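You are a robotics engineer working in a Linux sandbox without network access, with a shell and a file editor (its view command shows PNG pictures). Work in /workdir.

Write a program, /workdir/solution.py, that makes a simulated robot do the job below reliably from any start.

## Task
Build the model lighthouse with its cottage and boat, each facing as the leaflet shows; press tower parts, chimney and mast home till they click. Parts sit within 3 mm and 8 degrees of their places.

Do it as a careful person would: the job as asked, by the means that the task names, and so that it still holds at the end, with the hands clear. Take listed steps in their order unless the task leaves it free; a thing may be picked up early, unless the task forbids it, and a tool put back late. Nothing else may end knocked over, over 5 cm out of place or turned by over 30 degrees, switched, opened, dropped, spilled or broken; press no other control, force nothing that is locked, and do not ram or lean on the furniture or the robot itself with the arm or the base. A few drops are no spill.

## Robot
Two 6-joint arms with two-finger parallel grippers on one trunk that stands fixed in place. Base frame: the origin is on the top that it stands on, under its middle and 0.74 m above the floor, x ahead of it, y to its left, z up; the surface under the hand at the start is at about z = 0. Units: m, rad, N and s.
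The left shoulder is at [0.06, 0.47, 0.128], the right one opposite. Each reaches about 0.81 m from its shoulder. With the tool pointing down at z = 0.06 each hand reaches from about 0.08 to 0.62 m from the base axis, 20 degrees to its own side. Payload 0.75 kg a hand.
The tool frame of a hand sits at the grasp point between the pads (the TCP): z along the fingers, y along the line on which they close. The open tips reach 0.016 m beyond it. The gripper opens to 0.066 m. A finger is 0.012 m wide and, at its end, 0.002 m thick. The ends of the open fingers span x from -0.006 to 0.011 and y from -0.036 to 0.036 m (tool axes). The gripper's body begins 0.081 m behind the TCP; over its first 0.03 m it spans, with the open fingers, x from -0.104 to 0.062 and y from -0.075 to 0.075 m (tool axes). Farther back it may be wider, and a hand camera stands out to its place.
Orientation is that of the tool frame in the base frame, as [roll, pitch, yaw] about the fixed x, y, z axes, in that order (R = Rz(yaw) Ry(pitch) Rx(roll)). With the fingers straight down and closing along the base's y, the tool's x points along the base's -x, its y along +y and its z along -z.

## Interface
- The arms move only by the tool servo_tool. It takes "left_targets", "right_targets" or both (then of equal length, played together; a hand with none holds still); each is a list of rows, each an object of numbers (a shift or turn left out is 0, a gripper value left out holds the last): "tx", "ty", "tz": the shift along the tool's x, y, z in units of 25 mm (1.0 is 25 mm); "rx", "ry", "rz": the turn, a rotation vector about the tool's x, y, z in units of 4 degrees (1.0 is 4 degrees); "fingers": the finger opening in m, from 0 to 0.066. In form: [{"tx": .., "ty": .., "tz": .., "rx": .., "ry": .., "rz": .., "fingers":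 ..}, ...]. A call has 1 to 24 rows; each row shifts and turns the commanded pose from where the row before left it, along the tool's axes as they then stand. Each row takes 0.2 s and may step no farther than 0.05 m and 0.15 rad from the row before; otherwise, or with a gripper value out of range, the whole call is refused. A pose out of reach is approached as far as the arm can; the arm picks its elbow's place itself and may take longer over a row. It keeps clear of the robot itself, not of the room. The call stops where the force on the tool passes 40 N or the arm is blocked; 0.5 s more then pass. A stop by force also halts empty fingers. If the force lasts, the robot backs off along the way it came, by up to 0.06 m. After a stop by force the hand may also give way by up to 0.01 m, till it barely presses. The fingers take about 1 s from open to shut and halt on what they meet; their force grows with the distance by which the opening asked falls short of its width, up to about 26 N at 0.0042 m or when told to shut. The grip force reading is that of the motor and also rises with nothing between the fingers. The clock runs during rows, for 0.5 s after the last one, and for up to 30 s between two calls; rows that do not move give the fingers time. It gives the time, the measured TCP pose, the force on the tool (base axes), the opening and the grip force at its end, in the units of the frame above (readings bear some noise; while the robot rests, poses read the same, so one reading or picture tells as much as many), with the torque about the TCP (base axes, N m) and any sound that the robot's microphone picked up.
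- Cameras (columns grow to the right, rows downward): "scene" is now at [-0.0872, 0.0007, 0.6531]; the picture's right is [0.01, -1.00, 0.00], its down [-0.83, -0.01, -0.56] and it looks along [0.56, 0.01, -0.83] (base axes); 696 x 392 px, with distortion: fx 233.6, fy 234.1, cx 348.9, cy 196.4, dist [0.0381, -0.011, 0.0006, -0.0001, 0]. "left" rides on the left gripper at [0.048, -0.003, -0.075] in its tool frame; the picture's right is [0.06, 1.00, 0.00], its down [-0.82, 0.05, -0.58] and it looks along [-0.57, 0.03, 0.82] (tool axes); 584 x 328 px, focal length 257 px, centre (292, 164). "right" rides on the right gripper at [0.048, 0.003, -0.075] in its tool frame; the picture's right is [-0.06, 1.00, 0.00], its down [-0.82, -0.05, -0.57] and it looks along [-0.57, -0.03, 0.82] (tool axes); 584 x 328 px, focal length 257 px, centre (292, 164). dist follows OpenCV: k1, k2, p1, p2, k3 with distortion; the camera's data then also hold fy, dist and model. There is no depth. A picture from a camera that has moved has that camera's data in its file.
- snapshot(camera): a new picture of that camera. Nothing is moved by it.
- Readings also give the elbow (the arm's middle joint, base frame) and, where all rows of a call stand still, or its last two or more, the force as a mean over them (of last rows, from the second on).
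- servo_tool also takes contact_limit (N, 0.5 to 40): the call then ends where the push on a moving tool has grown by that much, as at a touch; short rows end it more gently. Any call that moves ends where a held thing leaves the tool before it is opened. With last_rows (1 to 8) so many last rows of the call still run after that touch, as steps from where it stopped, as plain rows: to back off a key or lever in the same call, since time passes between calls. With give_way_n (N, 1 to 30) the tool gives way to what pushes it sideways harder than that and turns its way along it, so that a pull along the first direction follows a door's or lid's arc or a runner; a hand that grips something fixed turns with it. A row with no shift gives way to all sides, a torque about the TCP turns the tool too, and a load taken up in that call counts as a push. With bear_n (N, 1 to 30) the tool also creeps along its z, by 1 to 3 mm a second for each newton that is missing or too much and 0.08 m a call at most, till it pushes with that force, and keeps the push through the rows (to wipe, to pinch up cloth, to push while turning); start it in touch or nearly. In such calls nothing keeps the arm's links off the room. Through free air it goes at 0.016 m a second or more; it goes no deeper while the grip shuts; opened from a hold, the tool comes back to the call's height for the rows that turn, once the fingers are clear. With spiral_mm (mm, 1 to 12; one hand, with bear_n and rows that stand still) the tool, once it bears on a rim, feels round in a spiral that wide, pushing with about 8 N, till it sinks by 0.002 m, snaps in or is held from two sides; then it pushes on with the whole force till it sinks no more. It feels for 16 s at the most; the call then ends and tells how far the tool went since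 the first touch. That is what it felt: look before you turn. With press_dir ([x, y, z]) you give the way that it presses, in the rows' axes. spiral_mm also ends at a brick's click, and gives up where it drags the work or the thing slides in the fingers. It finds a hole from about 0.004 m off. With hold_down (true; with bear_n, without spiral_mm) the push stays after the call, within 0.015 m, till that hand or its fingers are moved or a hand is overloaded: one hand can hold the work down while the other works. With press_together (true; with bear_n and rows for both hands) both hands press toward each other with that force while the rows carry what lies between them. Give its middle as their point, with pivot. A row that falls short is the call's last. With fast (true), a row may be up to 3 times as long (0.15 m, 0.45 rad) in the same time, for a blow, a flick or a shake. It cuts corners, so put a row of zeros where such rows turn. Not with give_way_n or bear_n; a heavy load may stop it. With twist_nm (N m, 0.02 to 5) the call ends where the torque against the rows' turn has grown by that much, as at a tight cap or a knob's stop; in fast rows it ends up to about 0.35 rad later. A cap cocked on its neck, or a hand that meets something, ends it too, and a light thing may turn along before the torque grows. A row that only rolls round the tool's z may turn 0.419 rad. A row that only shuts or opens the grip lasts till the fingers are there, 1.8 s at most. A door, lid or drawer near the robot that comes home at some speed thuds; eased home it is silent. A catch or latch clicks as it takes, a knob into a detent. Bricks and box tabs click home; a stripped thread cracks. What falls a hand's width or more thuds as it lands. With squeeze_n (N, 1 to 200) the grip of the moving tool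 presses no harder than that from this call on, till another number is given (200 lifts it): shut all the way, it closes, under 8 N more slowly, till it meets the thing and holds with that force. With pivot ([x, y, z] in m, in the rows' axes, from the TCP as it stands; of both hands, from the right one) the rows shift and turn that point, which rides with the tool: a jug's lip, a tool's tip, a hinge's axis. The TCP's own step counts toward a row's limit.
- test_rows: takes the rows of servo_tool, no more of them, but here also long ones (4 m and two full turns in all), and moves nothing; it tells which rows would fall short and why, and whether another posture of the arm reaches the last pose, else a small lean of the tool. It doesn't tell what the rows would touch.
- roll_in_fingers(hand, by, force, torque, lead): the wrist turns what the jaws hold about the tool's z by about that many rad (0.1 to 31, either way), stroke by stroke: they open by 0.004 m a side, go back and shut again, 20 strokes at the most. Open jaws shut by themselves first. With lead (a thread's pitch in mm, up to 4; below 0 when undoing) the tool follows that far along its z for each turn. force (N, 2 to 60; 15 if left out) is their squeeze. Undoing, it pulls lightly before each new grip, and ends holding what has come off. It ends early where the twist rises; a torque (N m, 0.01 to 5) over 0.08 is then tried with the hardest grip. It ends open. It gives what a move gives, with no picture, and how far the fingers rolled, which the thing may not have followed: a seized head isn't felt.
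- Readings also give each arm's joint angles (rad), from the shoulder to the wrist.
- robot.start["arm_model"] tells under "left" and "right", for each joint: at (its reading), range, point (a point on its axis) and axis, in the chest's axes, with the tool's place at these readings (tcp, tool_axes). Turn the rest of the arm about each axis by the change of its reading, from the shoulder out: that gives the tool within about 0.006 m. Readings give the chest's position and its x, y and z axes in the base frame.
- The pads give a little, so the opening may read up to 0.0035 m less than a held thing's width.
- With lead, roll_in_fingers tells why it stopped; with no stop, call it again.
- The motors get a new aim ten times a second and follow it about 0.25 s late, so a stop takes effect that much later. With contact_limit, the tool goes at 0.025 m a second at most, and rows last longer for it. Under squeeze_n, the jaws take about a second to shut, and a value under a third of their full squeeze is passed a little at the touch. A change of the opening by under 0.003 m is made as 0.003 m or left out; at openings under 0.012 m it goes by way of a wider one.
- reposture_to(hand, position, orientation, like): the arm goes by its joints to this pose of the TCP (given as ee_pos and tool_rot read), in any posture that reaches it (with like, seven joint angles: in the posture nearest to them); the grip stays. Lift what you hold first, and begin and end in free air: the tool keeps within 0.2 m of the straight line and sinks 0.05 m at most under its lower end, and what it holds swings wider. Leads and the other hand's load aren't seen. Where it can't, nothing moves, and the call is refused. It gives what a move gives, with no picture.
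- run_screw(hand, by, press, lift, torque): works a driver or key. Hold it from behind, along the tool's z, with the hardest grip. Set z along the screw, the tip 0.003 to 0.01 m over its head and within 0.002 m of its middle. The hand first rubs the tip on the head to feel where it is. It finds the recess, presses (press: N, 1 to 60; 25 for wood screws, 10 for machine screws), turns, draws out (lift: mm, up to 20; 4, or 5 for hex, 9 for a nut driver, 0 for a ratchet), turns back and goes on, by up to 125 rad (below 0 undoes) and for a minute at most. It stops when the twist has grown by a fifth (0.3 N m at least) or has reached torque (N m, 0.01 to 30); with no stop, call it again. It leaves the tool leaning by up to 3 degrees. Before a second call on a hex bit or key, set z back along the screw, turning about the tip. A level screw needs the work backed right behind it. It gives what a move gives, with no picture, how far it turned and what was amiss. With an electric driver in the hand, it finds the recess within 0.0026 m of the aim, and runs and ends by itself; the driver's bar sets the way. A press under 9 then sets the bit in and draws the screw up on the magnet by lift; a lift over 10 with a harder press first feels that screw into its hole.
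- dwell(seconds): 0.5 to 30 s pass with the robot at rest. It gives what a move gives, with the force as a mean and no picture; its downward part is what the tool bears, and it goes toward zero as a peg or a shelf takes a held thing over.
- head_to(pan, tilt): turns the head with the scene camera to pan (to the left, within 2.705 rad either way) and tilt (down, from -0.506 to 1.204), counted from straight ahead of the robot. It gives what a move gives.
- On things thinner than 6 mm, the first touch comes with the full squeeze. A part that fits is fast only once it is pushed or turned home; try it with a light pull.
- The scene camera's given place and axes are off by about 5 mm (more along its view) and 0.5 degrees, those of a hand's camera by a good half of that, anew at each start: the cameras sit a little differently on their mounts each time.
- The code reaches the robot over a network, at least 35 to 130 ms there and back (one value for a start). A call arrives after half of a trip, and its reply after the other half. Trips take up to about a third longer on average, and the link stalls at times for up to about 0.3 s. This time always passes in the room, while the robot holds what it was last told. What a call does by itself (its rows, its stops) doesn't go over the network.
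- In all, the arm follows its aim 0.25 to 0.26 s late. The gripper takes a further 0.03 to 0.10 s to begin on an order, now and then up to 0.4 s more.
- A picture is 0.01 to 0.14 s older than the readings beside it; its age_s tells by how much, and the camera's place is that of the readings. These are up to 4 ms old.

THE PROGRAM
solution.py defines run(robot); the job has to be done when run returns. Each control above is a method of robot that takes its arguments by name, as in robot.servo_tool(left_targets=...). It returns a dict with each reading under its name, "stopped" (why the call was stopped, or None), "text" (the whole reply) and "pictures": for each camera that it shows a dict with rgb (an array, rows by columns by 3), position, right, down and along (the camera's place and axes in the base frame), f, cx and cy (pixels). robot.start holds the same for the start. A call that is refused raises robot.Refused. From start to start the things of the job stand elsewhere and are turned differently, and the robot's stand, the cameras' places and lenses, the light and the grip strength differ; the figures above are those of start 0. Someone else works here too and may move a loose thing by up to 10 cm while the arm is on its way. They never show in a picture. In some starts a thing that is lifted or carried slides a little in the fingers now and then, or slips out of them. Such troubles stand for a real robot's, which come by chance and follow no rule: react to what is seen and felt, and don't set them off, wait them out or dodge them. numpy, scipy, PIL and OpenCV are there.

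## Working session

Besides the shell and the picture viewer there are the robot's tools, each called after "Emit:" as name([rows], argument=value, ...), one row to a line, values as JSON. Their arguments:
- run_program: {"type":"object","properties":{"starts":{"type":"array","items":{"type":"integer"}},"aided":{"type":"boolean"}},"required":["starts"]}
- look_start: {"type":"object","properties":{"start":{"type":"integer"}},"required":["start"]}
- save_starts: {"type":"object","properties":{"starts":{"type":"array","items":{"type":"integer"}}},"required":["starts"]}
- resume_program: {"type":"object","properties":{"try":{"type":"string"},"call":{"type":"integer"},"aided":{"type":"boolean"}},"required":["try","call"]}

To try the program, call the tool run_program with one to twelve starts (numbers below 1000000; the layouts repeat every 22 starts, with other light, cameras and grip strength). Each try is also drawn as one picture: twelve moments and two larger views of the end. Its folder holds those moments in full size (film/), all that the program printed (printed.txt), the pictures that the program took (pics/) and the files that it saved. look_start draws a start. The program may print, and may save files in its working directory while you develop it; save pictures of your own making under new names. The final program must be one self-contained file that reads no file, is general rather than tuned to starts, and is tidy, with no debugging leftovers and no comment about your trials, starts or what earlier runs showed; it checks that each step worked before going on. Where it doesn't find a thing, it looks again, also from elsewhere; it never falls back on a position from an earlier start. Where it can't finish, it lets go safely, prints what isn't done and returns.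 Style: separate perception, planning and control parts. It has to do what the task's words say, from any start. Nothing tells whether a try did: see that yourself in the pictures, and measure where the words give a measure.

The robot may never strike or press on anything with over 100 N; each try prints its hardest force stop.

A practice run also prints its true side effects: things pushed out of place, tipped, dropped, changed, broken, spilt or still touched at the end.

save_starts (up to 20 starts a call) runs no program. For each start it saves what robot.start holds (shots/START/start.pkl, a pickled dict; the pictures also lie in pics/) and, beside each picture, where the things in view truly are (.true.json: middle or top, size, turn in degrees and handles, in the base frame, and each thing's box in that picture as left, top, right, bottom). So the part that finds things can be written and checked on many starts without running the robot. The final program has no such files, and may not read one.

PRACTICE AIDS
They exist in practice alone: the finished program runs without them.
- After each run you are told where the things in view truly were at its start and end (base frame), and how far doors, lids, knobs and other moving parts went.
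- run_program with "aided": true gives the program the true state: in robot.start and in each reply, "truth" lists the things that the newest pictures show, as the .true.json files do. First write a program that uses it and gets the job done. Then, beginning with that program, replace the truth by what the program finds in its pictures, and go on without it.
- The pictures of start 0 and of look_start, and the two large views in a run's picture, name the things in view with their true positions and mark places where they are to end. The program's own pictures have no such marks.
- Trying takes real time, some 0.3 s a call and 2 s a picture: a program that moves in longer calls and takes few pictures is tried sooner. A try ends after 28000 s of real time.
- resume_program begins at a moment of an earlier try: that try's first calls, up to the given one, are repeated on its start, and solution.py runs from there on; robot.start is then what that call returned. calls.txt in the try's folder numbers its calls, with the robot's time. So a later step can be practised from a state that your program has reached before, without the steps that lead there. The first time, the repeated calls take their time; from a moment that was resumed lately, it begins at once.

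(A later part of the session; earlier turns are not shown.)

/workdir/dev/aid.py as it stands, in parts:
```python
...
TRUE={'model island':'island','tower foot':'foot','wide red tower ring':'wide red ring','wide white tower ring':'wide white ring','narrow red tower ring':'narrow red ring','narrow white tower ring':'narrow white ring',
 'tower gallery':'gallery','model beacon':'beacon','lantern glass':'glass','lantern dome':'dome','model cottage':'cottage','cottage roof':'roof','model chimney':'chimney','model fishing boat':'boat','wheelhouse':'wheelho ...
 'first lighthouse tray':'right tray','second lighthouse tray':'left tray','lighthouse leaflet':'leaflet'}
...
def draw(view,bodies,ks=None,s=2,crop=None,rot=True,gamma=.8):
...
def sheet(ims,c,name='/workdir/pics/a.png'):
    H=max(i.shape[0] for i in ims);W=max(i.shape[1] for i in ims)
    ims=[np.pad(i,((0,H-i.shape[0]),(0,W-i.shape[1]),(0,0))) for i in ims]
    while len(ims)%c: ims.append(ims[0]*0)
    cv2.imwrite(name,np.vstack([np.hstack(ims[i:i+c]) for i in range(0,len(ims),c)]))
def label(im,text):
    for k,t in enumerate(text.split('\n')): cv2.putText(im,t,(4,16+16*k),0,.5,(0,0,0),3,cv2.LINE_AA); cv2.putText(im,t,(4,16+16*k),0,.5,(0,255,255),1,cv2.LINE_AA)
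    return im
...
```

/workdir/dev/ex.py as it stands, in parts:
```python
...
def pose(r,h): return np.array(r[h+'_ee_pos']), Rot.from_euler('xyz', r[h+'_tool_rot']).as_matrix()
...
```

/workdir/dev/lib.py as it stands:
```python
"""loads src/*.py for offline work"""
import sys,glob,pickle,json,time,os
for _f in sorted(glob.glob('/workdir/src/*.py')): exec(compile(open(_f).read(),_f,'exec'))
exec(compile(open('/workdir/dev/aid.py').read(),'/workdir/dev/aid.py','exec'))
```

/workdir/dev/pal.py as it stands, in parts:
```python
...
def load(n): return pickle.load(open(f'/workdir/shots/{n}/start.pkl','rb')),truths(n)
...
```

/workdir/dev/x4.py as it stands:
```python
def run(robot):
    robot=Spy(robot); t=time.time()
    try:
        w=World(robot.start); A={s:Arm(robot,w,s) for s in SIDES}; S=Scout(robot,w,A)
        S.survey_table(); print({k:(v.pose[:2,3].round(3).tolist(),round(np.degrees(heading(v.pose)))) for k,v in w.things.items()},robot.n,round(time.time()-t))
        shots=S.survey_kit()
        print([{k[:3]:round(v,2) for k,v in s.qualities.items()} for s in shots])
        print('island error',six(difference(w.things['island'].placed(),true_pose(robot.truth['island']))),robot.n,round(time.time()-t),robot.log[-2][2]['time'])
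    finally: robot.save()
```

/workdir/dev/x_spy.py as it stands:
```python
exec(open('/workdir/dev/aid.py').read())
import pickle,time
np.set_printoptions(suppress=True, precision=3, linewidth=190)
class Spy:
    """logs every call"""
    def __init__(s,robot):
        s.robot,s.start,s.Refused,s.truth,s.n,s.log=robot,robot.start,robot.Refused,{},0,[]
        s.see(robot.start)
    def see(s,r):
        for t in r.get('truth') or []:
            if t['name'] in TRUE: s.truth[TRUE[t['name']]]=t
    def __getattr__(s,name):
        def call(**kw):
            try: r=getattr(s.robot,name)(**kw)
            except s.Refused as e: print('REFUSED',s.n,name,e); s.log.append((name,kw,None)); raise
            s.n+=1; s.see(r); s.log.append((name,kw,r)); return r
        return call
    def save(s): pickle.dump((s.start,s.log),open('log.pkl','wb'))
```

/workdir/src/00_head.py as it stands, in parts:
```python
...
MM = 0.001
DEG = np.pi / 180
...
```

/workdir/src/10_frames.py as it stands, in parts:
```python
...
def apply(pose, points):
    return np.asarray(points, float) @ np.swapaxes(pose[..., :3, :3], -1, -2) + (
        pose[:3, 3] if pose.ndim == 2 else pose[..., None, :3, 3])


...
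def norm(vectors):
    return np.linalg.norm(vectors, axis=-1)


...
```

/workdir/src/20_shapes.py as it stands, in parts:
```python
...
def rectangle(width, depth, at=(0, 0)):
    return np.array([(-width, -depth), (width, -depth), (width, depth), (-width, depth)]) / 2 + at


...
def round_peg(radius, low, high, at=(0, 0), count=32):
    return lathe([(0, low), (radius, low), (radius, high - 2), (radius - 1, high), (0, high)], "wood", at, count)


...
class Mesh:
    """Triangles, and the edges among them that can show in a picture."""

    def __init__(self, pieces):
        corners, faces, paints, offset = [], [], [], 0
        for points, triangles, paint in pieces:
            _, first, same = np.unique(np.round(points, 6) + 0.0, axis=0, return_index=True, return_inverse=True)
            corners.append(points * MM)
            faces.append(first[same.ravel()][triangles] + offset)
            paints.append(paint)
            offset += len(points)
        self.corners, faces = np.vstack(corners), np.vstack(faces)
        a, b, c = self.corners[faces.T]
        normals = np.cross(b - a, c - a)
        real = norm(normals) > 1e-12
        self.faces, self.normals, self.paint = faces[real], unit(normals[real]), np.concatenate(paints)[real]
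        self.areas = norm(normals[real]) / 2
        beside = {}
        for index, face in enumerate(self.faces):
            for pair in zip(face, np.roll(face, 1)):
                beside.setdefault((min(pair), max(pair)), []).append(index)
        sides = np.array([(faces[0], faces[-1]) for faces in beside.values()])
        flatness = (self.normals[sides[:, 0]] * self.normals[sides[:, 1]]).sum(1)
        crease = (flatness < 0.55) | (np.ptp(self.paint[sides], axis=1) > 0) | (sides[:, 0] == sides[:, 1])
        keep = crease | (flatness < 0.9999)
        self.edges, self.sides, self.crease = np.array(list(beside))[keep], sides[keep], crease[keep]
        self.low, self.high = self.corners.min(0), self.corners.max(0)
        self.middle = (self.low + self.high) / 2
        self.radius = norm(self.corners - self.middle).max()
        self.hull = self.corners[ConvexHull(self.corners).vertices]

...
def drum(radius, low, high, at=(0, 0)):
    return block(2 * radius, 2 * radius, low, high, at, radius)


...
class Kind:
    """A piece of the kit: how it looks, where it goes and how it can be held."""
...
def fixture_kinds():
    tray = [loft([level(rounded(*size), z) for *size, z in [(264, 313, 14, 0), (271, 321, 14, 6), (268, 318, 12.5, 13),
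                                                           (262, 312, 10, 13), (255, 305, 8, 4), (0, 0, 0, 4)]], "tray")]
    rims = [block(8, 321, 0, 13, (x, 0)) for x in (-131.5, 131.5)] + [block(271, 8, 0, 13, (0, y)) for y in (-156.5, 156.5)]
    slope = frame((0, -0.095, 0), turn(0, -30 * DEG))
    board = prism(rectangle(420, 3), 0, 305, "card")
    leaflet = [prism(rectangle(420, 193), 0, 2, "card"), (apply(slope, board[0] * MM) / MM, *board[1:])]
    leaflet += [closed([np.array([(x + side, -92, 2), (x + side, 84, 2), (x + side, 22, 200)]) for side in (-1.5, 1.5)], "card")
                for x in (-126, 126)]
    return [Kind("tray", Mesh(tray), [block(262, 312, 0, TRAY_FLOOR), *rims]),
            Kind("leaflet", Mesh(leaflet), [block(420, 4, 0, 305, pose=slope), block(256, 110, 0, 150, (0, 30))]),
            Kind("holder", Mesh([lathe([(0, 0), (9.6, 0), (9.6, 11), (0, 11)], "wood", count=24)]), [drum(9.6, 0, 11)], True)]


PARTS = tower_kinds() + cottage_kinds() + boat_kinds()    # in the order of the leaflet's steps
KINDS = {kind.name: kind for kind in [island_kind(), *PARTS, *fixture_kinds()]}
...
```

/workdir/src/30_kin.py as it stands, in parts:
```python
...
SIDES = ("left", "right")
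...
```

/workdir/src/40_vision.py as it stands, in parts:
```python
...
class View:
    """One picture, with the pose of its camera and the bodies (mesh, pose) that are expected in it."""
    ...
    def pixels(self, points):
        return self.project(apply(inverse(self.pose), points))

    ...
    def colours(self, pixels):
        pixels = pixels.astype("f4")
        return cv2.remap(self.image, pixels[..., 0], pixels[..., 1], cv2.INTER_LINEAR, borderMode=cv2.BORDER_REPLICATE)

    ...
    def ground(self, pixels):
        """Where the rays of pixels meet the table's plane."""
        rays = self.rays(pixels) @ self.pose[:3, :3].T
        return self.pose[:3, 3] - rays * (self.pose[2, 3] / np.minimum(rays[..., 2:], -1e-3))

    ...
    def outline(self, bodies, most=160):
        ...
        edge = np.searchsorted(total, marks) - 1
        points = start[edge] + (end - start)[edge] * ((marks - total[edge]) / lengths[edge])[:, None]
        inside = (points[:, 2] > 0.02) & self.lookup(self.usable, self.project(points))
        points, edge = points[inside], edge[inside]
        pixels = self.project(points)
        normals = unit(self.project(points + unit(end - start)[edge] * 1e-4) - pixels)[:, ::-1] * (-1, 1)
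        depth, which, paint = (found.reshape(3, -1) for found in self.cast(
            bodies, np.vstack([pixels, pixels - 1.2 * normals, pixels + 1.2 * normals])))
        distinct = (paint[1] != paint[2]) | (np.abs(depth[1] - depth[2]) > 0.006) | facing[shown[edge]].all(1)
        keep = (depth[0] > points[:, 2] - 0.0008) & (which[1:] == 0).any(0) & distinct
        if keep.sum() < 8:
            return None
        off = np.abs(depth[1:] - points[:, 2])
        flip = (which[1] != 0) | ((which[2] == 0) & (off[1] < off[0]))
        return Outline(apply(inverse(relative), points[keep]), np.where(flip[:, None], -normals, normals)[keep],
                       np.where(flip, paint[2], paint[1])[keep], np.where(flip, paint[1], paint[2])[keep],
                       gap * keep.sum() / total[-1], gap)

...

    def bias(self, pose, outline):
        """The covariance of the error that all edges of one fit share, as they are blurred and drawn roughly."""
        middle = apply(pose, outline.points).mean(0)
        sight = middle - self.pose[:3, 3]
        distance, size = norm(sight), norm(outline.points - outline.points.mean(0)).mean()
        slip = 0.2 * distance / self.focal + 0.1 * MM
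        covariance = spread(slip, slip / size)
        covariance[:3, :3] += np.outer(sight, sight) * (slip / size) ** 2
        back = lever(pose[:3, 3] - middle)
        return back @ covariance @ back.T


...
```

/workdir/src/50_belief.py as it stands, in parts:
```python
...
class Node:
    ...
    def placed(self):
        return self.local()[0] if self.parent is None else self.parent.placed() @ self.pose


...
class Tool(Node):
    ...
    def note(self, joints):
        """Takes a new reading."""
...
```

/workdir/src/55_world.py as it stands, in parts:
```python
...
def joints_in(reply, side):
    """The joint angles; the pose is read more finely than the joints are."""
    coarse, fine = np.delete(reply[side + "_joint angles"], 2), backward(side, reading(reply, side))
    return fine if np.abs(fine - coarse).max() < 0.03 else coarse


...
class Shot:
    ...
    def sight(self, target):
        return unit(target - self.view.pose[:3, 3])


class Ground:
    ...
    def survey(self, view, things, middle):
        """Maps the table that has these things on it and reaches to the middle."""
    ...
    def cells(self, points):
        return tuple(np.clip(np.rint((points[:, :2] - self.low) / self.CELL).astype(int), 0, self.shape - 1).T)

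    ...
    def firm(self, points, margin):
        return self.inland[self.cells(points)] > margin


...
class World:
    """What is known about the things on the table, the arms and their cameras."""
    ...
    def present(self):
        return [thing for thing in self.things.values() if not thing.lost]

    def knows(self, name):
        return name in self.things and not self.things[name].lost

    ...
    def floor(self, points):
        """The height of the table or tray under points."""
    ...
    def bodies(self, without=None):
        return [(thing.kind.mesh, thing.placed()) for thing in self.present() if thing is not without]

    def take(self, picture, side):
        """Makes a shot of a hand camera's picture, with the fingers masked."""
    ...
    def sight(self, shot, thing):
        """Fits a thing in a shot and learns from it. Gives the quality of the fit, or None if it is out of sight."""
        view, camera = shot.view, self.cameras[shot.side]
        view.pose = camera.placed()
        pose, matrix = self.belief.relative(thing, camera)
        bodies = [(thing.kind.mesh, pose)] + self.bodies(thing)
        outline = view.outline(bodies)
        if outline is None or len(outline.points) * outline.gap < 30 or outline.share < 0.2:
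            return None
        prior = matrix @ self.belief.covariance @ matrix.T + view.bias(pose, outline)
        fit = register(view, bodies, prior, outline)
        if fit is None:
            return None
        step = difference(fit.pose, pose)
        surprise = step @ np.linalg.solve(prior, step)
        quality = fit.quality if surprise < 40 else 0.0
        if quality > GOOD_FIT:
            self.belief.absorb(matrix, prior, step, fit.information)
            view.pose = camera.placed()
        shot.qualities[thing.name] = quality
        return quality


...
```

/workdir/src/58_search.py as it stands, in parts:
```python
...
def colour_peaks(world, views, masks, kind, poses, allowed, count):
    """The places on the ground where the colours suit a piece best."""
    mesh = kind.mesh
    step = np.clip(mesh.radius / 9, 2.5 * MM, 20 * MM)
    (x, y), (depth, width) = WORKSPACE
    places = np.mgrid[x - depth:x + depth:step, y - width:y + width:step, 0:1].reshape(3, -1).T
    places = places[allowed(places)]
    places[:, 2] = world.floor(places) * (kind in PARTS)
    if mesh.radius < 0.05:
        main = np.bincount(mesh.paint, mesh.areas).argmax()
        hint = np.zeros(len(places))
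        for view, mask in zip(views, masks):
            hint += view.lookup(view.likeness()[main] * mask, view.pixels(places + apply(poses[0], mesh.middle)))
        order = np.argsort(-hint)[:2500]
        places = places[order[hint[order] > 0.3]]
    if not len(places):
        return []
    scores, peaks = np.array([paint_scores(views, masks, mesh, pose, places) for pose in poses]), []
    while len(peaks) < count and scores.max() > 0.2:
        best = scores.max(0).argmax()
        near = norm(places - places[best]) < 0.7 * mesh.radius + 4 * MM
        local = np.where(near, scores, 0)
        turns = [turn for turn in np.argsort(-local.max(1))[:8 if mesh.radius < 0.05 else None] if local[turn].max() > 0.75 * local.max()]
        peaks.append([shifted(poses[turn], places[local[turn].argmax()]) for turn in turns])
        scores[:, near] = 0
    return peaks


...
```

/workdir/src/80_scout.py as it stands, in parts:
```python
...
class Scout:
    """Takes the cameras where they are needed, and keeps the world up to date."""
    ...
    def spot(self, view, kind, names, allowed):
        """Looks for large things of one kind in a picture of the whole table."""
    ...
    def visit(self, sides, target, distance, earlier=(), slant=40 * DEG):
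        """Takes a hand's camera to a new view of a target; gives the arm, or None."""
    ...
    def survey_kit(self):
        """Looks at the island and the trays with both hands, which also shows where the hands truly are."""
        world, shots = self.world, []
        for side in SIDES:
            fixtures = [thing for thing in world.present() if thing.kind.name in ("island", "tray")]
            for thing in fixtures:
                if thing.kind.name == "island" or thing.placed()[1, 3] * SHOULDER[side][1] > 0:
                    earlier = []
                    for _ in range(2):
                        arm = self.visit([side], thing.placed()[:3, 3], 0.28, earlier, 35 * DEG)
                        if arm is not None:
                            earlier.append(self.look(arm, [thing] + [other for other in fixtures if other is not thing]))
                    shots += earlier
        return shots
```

Emit:
run_program(starts=[0,4], aided=true)

```text
start 0: the program ran to its end; ended at 76 s after 38 calls; force stops 0; side effects: none; picture: runs/016_start0/film.png
truly, at the start (base frame, m): model island middle [0.52, -0.01, 0.02], turned 90.0 degrees; model beacon middle [0.637, -0.3, 0.02], turned 91.0 degrees; model cottage middle [0.396, 0.059, 0.018], turned -36.0 degrees; cottage roof middle [0.422, 0.295, 0.023], turned -12.0 degrees; model fishing boat middle [0.528, 0.366, 0.018], turned -128.0 degrees; wheelhouse middle [0.603, 0.241, 0.014], turned -98.0 degrees; tower foot middle [0.441, -0.23, 0.028], turned 76.0 degrees; wide red tower ring middle [0.538, -0.384, 0.026], turned 91.0 degrees; wide white tower ring middle [0.631, -0.223, 0.026], turned 91.0 degrees; narrow red tower ring middle [0.532, -0.299, 0.026],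 turned 91.0 degrees; narrow white tower ring middle [0.638, -0.378, 0.026], turned 91.0 degrees; tower gallery middle [0.438, -0.385, 0.015], turned 91.0 degrees; lantern glass middle [0.437, -0.305, 0.023], turned 91.0 degrees; lantern dome middle [0.536, -0.219, 0.024], turned 91.0 degrees; model chimney middle [0.684, 0.086, 0.007], turned -141.0 degrees; model mast middle [0.627, 0.204, 0.036], turned 89.0 degrees
truly, at the end (base frame, m): model island middle [0.52, -0.01, 0.02], turned 90.0 degrees; model beacon middle [0.637, -0.3, 0.02], turned 91.0 degrees; model cottage middle [0.396, 0.059, 0.018], turned -36.0 degrees; cottage roof middle [0.422, 0.295, 0.023], turned -12.0 degrees; model fishing boat middle [0.528, 0.366, 0.018], turned -128.0 degrees; wheelhouse middle [0.603, 0.241, 0.014], turned -98.0 degrees; tower foot middle [0.441, -0.23, 0.028], turned 76.0 degrees; wide red tower ring middle [0.538, -0.384, 0.026], turned 91.0 degrees; wide white tower ring middle [0.631, -0.223, 0.026], turned 91.0 degrees; narrow red tower ring middle [0.532, -0.299, 0.026], turned 91.0 degrees; narrow white tower ring middle [0.638, -0.378, 0.026], turned 91.0 degrees; tower gallery middle [0.438, -0.385, 0.015], turned 91.0 degrees; lantern glass middle [0.437, -0.305, 0.023], turned 91.0 degrees; lantern dome middle [0.536, -0.219, 0.024], turned 91.0 degrees; model chimney middle [0.684, 0.086, 0.007], turned -141.0 degrees; model mast middle [0.627, 0.204, 0.036], turned 89.0 degrees
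{'leaflet': ([0.235, -0.129], 95), 'island': ([0.526, -0.026], 90), 'first tray': ([0.528, 0.257], 89), 'second tray': ([0.541, -0.32], -90)} 10 25
[{'isl': 0.84, 'fir': 0.55, 'sec': 0.68}, {'isl': 0.87, 'sec': 0.6}, {'fir': 0.45, 'isl': 0.84, 'sec': 0.64}, {'fir': 0.56}, {'isl': 0.81, 'fir': 0.58, 'sec': 0.55}, {'isl': 0.87, 'fir': 0.67}, {'sec': 0.47, 'isl': 0.77, 'fir': 0.71}, {'sec': 0.6}]
island error [3.6 -7.7 0.4 | 0.1 0.0 -0.4] 38 70 75.6

start 4: the program ran to its end; ended at 79 s after 38 calls; force stops 0; side effects: none; picture: runs/016_start4/film.png
truly, at the start (base frame, m): model island middle [0.446, -0.046, 0.02], turned -93.0 degrees; model beacon middle [0.642, -0.357, 0.02], turned 88.0 degrees; model cottage middle [0.459, 0.157, 0.022], turned 10.0 degrees; cottage roof middle [0.667, 0.23, 0.023], turned -68.0 degrees; model fishing boat middle [0.57, 0.306, 0.018], turned 130.0 degrees; wheelhouse middle [0.465, 0.257, 0.014], turned -128.0 degrees; tower foot middle [0.45, -0.278, 0.028], turned 73.0 degrees; wide red tower ring middle [0.539, -0.436, 0.026], turned 88.0 degrees; wide white tower ring middle [0.64, -0.28, 0.026], turned 88.0 degrees; narrow red tower ring middle [0.537, -0.351, 0.026], turned 88.0 degrees; narrow white tower ring middle [0.639, -0.435, 0.026], turned 88.0 degrees; tower gallery middle [0.439, -0.433, 0.015], turned 88.0 degrees; lantern glass middle [0.442, -0.353, 0.023], turned 88.0 degrees; lantern dome middle [0.545, -0.271, 0.024], turned 88.0 degrees; model chimney middle [0.708, 0.067, 0.007], turned -155.0 degrees; model mast middle [0.64, 0.16, 0.036], turned 90.0 degrees
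truly, at the end (base frame, m): model island middle [0.446, -0.046, 0.02], turned -93.0 degrees; model beacon middle [0.642, -0.357, 0.02], turned 88.0 degrees; model cottage middle [0.459, 0.157, 0.022], turned 10.0 degrees; cottage roof middle [0.667, 0.23, 0.023], turned -68.0 degrees; model fishing boat middle [0.57, 0.306, 0.018], turned 130.0 degrees; wheelhouse middle [0.465, 0.257, 0.014], turned -128.0 degrees; tower foot middle [0.45, -0.278, 0.028], turned 73.0 degrees; wide red tower ring middle [0.539, -0.436, 0.026], turned 88.0 degrees; wide white tower ring middle [0.64, -0.28, 0.026], turned 88.0 degrees; narrow red tower ring middle [0.537, -0.351, 0.026], turned 88.0 degrees; narrow white tower ring middle [0.639, -0.435, 0.026], turned 88.0 degrees; tower gallery middle [0.439, -0.433, 0.015], turned 88.0 degrees; lantern glass middle [0.442, -0.353, 0.023], turned 88.0 degrees; lantern dome middle [0.545, -0.271, 0.024], turned 88.0 degrees; model chimney middle [0.708, 0.067, 0.007], turned -155.0 degrees; model mast middle [0.64, 0.16, 0.036], turned 90.0 degrees
{'leaflet': ([0.211, -0.085], 79), 'island': ([0.457, -0.047], -93), 'first tray': ([0.544, -0.358], -93), 'second tray': ([0.547, 0.227], 89)} 10 27
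[{'isl': 0.75, 'fir': 0.56, 'sec': 0.56}, {'isl': 0.73, 'fir': 0.52}, {'sec': 0.61}, {'sec': 0.53, 'isl': 0.81, 'fir': 0.51}, {'isl': 0.78, 'sec': 0.55}, {'isl': 0.67, 'fir': 0.47}, {'fir': 0.44}, {'fir': 0.4, 'isl': 0.71, 'sec': 0.58}]
island error [2.9 -0.4 0.4 | 0.1 -0.0 0.4] 38 73 78.6
```

```bash
cd /workdir && cat > dev/replay.py <<'E'
from lib import *
exec(open('/workdir/dev/x_spy.py').read())
class Replay:
    """plays a log back to the same code (calls must come in the same order)"""
    class Refused(Exception): pass
    def __init__(s,run):
        s.start,s.log=pickle.load(open(glob.glob(f'/workdir/runs/{run}*/log.pkl')[0],'rb')); s.i=0
    def __getattr__(s,name):
        def call(**kw):
            if s.i>=len(s.log): raise EOFError
            n,_,r=s.log[s.i]; assert n==name,(s.i,n,name); s.i+=1
            if r is None: raise s.Refused()
            return r
        return call
def surveyed(run):
    """world and shots after the survey, rebuilt from a log whatever the order of its calls"""
    R=Replay(run); w=World(R.start); scenes=[]; shots=[]; T={TRUE[t['name']]:t for r in [R.start]+[r for _,_,r in R.log if r] for t in r.get('truth') or [] if t['name'] in TRUE}
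    S=Scout(None,w,None)
    for n,kw,r in R.log:
        if r is None: continue
        if n!='snapshot':
            for s in SIDES: w.tools[s].note(joints_in(r,s)); w.openings[s]=r[s+'_opening']
        elif kw['camera']=='scene':
            v=View(r['pictures']['scene']); scenes.append(v)
            if not w.knows('leaflet'): S.spot(v,KINDS['leaflet'],['leaflet'],lambda p:p[:,0]<.45); continue
            if not w.knows('island'): S.spot(v,KINDS['island'],['island'],in_workspace)
            S.spot(v,KINDS['tray'],['first tray','second tray'],lambda p:w.ground.firm(p,.05)); w.ground.survey(v,w.present(),w.things['island'].placed()[:3,3])
        else:
            sh=w.take(r['pictures'][kw['camera']],kw['camera']); shots.append(sh)
            for t in w.present():
                if t.kind.name in('island','tray'): w.sight(sh,t)
    return w,shots,scenes,T
def ground_picture(w,v):
    g=w.ground; P=np.pad(np.moveaxis(np.indices(g.shape),0,-1)*g.CELL+g.low,((0,0),(0,0),(0,1))); im=v.colours(v.pixels(P))[...,::-1].astype('u1').copy()
    im[(g.inland>0)&(g.inland<.008)]=(0,255,0); im[(g.room>0)&(g.room<.008)]=(0,0,255)
    for t in w.present():
        c=cv2.convexHull(np.array(g.cells(apply(t.placed(),t.kind.mesh.hull))).T[:,::-1].astype('i4')); cv2.polylines(im,[c],True,(255,255,0))
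    return np.ascontiguousarray(im[::-1,::-1])
if __name__=='__main__':
    w,shots,scenes,T=surveyed(sys.argv[1])
    sheet([draw(s.view,w.bodies(),s=1) for s in shots]+[cv2.resize(ground_picture(w,scenes[-1]),None,fx=1.43,fy=1.43)],3)
E
cd dev; python3 replay.py 016_start4
```

```text
(no output)
```

View /workdir/pics/a.png

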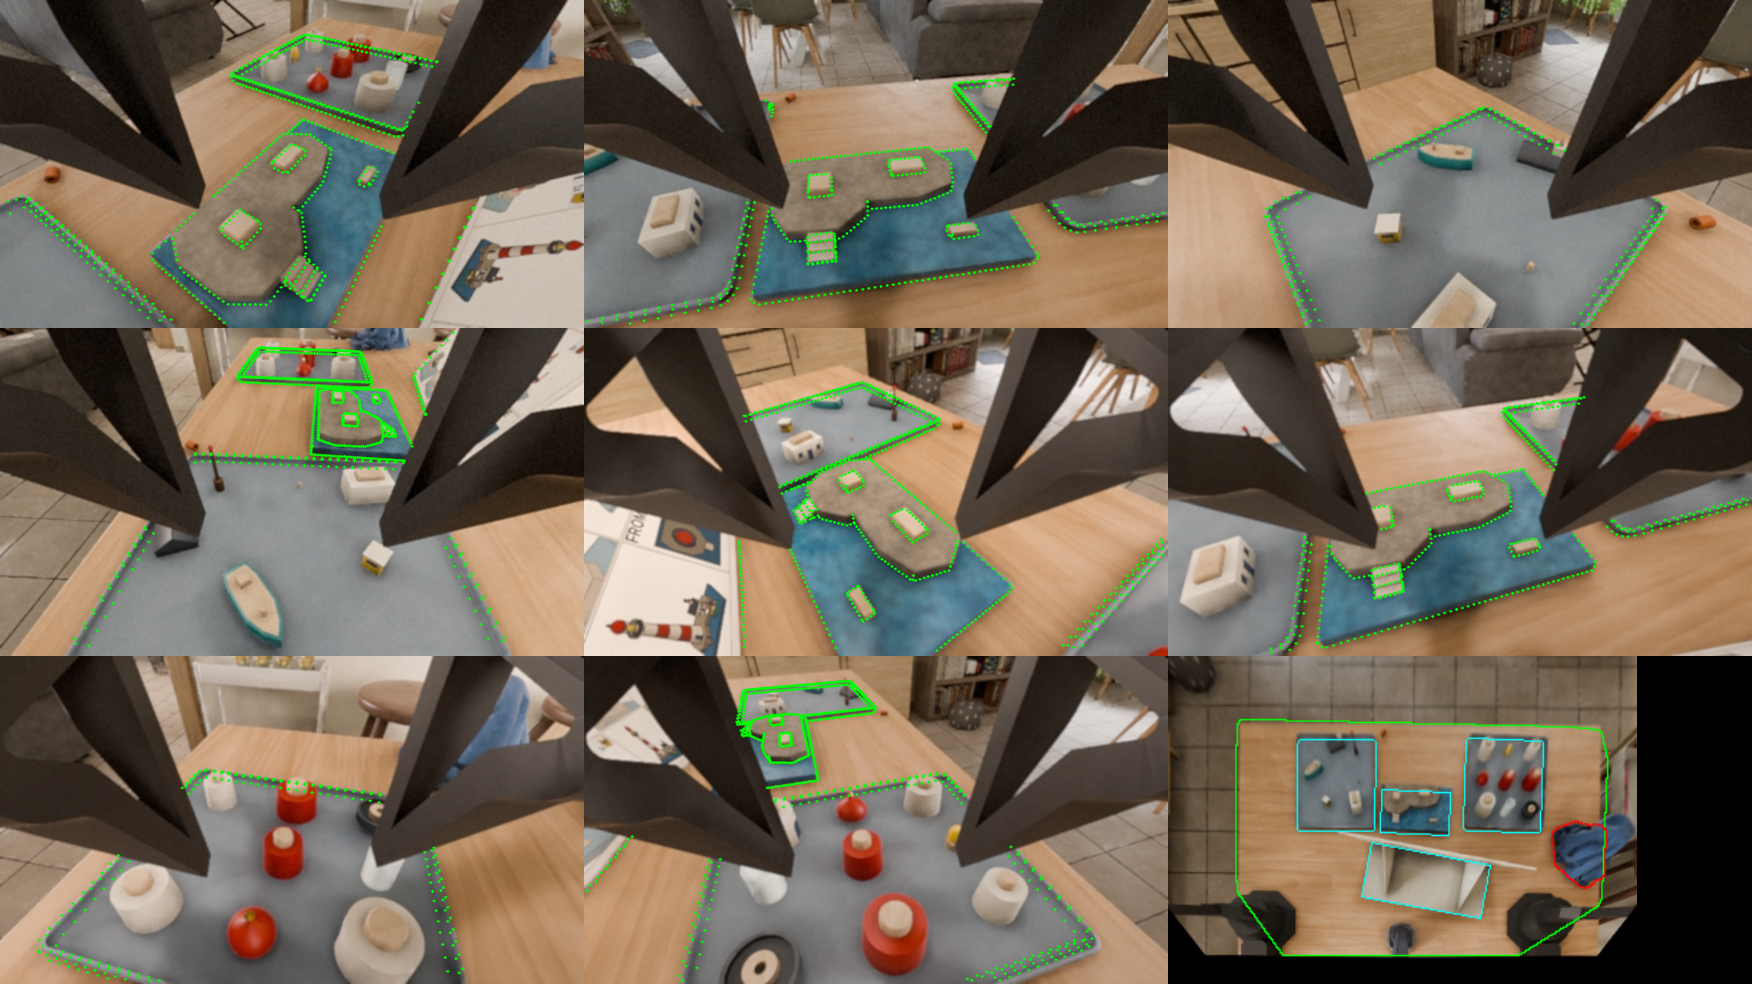

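```bash
cd /workdir/dev && cat > t19.py <<'E'
from replay import *
ims=[]
for run in sys.argv[1:]:
    w,shots,scenes,T=surveyed(run); v=scenes[-1]
    for n in('first tray','second tray'):
        t=w.things[n]; P=np.pad(np.moveaxis(np.mgrid[-.19:.19:.001,-.19:.19:.001],0,-1),((0,0),(0,0),(0,1)),constant_values=.013)
        for sh in shots:
            if sh.qualities.get(n,0)>0 and norm(sh.view.pose[:2,3]-t.placed()[:2,3])<.22:
                vv=sh.view; im=vv.colours(vv.pixels(apply(t.placed(),P)))[...,::-1].astype('u1').copy()
                cv2.rectangle(im,(190-160,190-135),(190+160,190+135),(0,255,0),1); ims.append(label(im,'%s y=%.2f'%(run[-6:],t.placed()[1,3])))
sheet(ims,4)
E
python3 t19.py 016_start4 016_start0
```

```text
(no output)
```

View /workdir/pics/a.png

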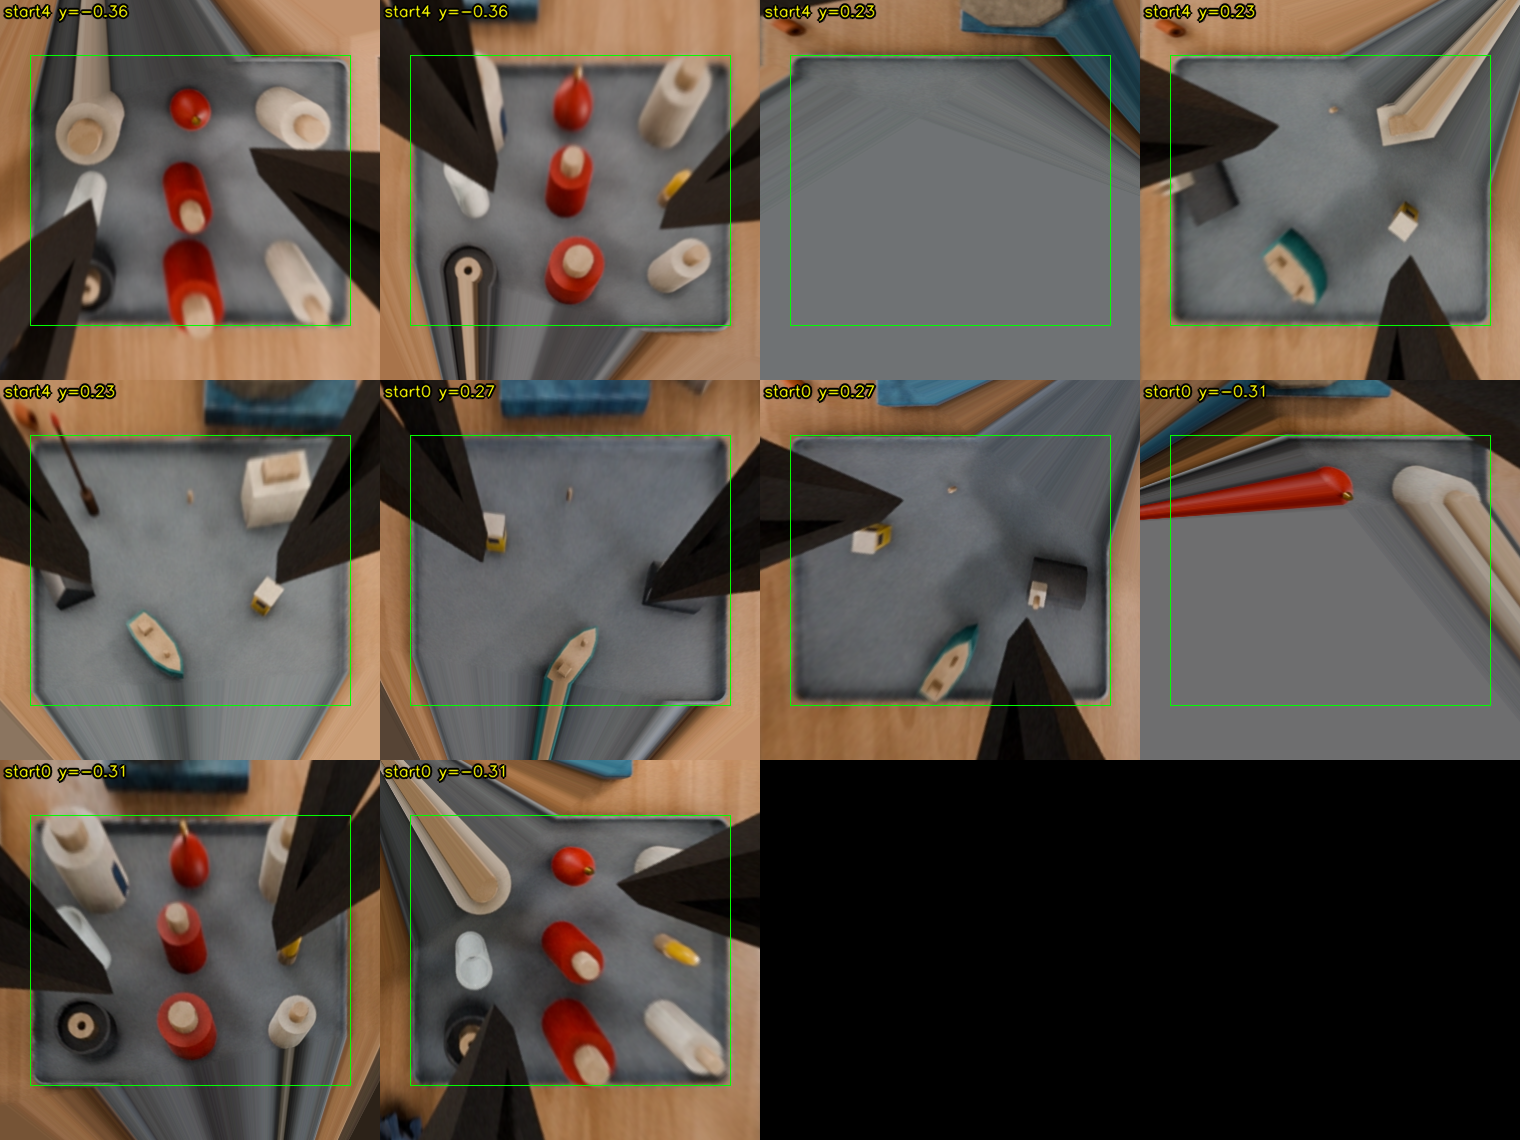

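```bash
cd /workdir && python3 - <<'E'
p='/workdir/src/20_shapes.py'; s=open(p).read()
s=s.replace('''    def __init__(self, pieces):
        corners, faces''','''    def __init__(self, pieces, soft=False):
        self.soft = soft    # its edges are rounded, so only the silhouette is of use
        corners, faces''')
s=s.replace('Kind("tray", Mesh(tray), [','Kind("tray", Mesh(tray, soft=True), [')
s=s.replace('''[drum(9.6, 0, 11)], True)]''','''[drum(9.6, 0, 11)], True),
            Kind("peg", Mesh([round_peg(2.6, 0, 8, count=12)]), [drum(2.6, 0, 8)], True)]''')
open(p,'w').write(s)
p='/workdir/src/40_vision.py'; s=open(p).read()
s=s.replace('''        distinct = (paint[1] != paint[2]) | (np.abs(depth[1] - depth[2]) > 0.006) | facing[shown[edge]].all(1)
''','''        sharp = (np.abs(depth[1] - depth[2]) > 0.006) | facing[shown[edge]].all(1)
        distinct = (paint[1] != paint[2]) | (sharp & (not mesh.soft))
''')
s=s.replace('''                       gap * keep.sum() / total[-1], gap)''','''                       gap * keep.sum() / total[-1] * (1 + 2 * mesh.soft), gap)''')
s=s.replace('''    def bias(self, pose, outline):''','''    def bias(self, mesh, pose, outline):''')
s=s.replace("slip = 0.2 * distance / self.focal + 0.1 * MM","slip = 0.2 * distance / self.focal + (1 if mesh.soft else 0.1) * MM")
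open(p,'w').write(s)
p='/workdir/src/55_world.py'; s=open(p).read()
s=s.replace("view.bias(pose, outline)","view.bias(thing.kind.mesh, pose, outline)")
open(p,'w').write(s)
p='/workdir/src/58_search.py'; s=open(p).read()
s=s.replace("world.floor(places) * (kind in PARTS)","world.floor(places) * (mesh.radius < 0.05)")
open(p,'w').write(s)
p='/workdir/src/80_scout.py'; s=open(p).read()
s=s.replace("arm = self.visit([side], thing.placed()[:3, 3], 0.28, earlier, 35 * DEG)","arm = self.visit([side], thing.placed()[:3, 3], 0.16 + 0.85 * thing.kind.mesh.radius, earlier, 35 * DEG)")
open(p,'w').write(s)
E
cd dev; python3 - <<'E'
from replay import *
for run in('016_start4','016_start0'):
    w,shots,scenes,T=surveyed(run); print([{k[:3]:round(v,2) for k,v in s.qualities.items()} for s in shots])
E
cd ..; python3 build.py dev/x_spy.py dev/x4.py
```

```text
[{'isl': 0.75, 'fir': 0.95, 'sec': 0.8}, {'isl': 0.73, 'fir': 0.94, 'sec': 0.78}, {'fir': 0.94}, {'isl': 0.73, 'fir': 0.85, 'sec': 0.76}, {'isl': 0.78, 'fir': 0.85}, {'isl': 0.67, 'sec': 0.82}, {'sec': 0.81}, {'isl': 0.75, 'fir': 0.82, 'sec': 0.76}]
[{'isl': 0.84, 'sec': 0.82}, {'isl': 0.87, 'sec': 0.78}, {'isl': 0.83, 'fir': 0.89, 'sec': 0.74}, {'fir': 0.93}, {'isl': 0.81, 'fir': 0.9, 'sec': 0.98}, {'isl': 0.87, 'fir': 0.83}, {'isl': 0.76, 'fir': 0.91, 'sec': 0.71}, {'sec': 0.93}]
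```

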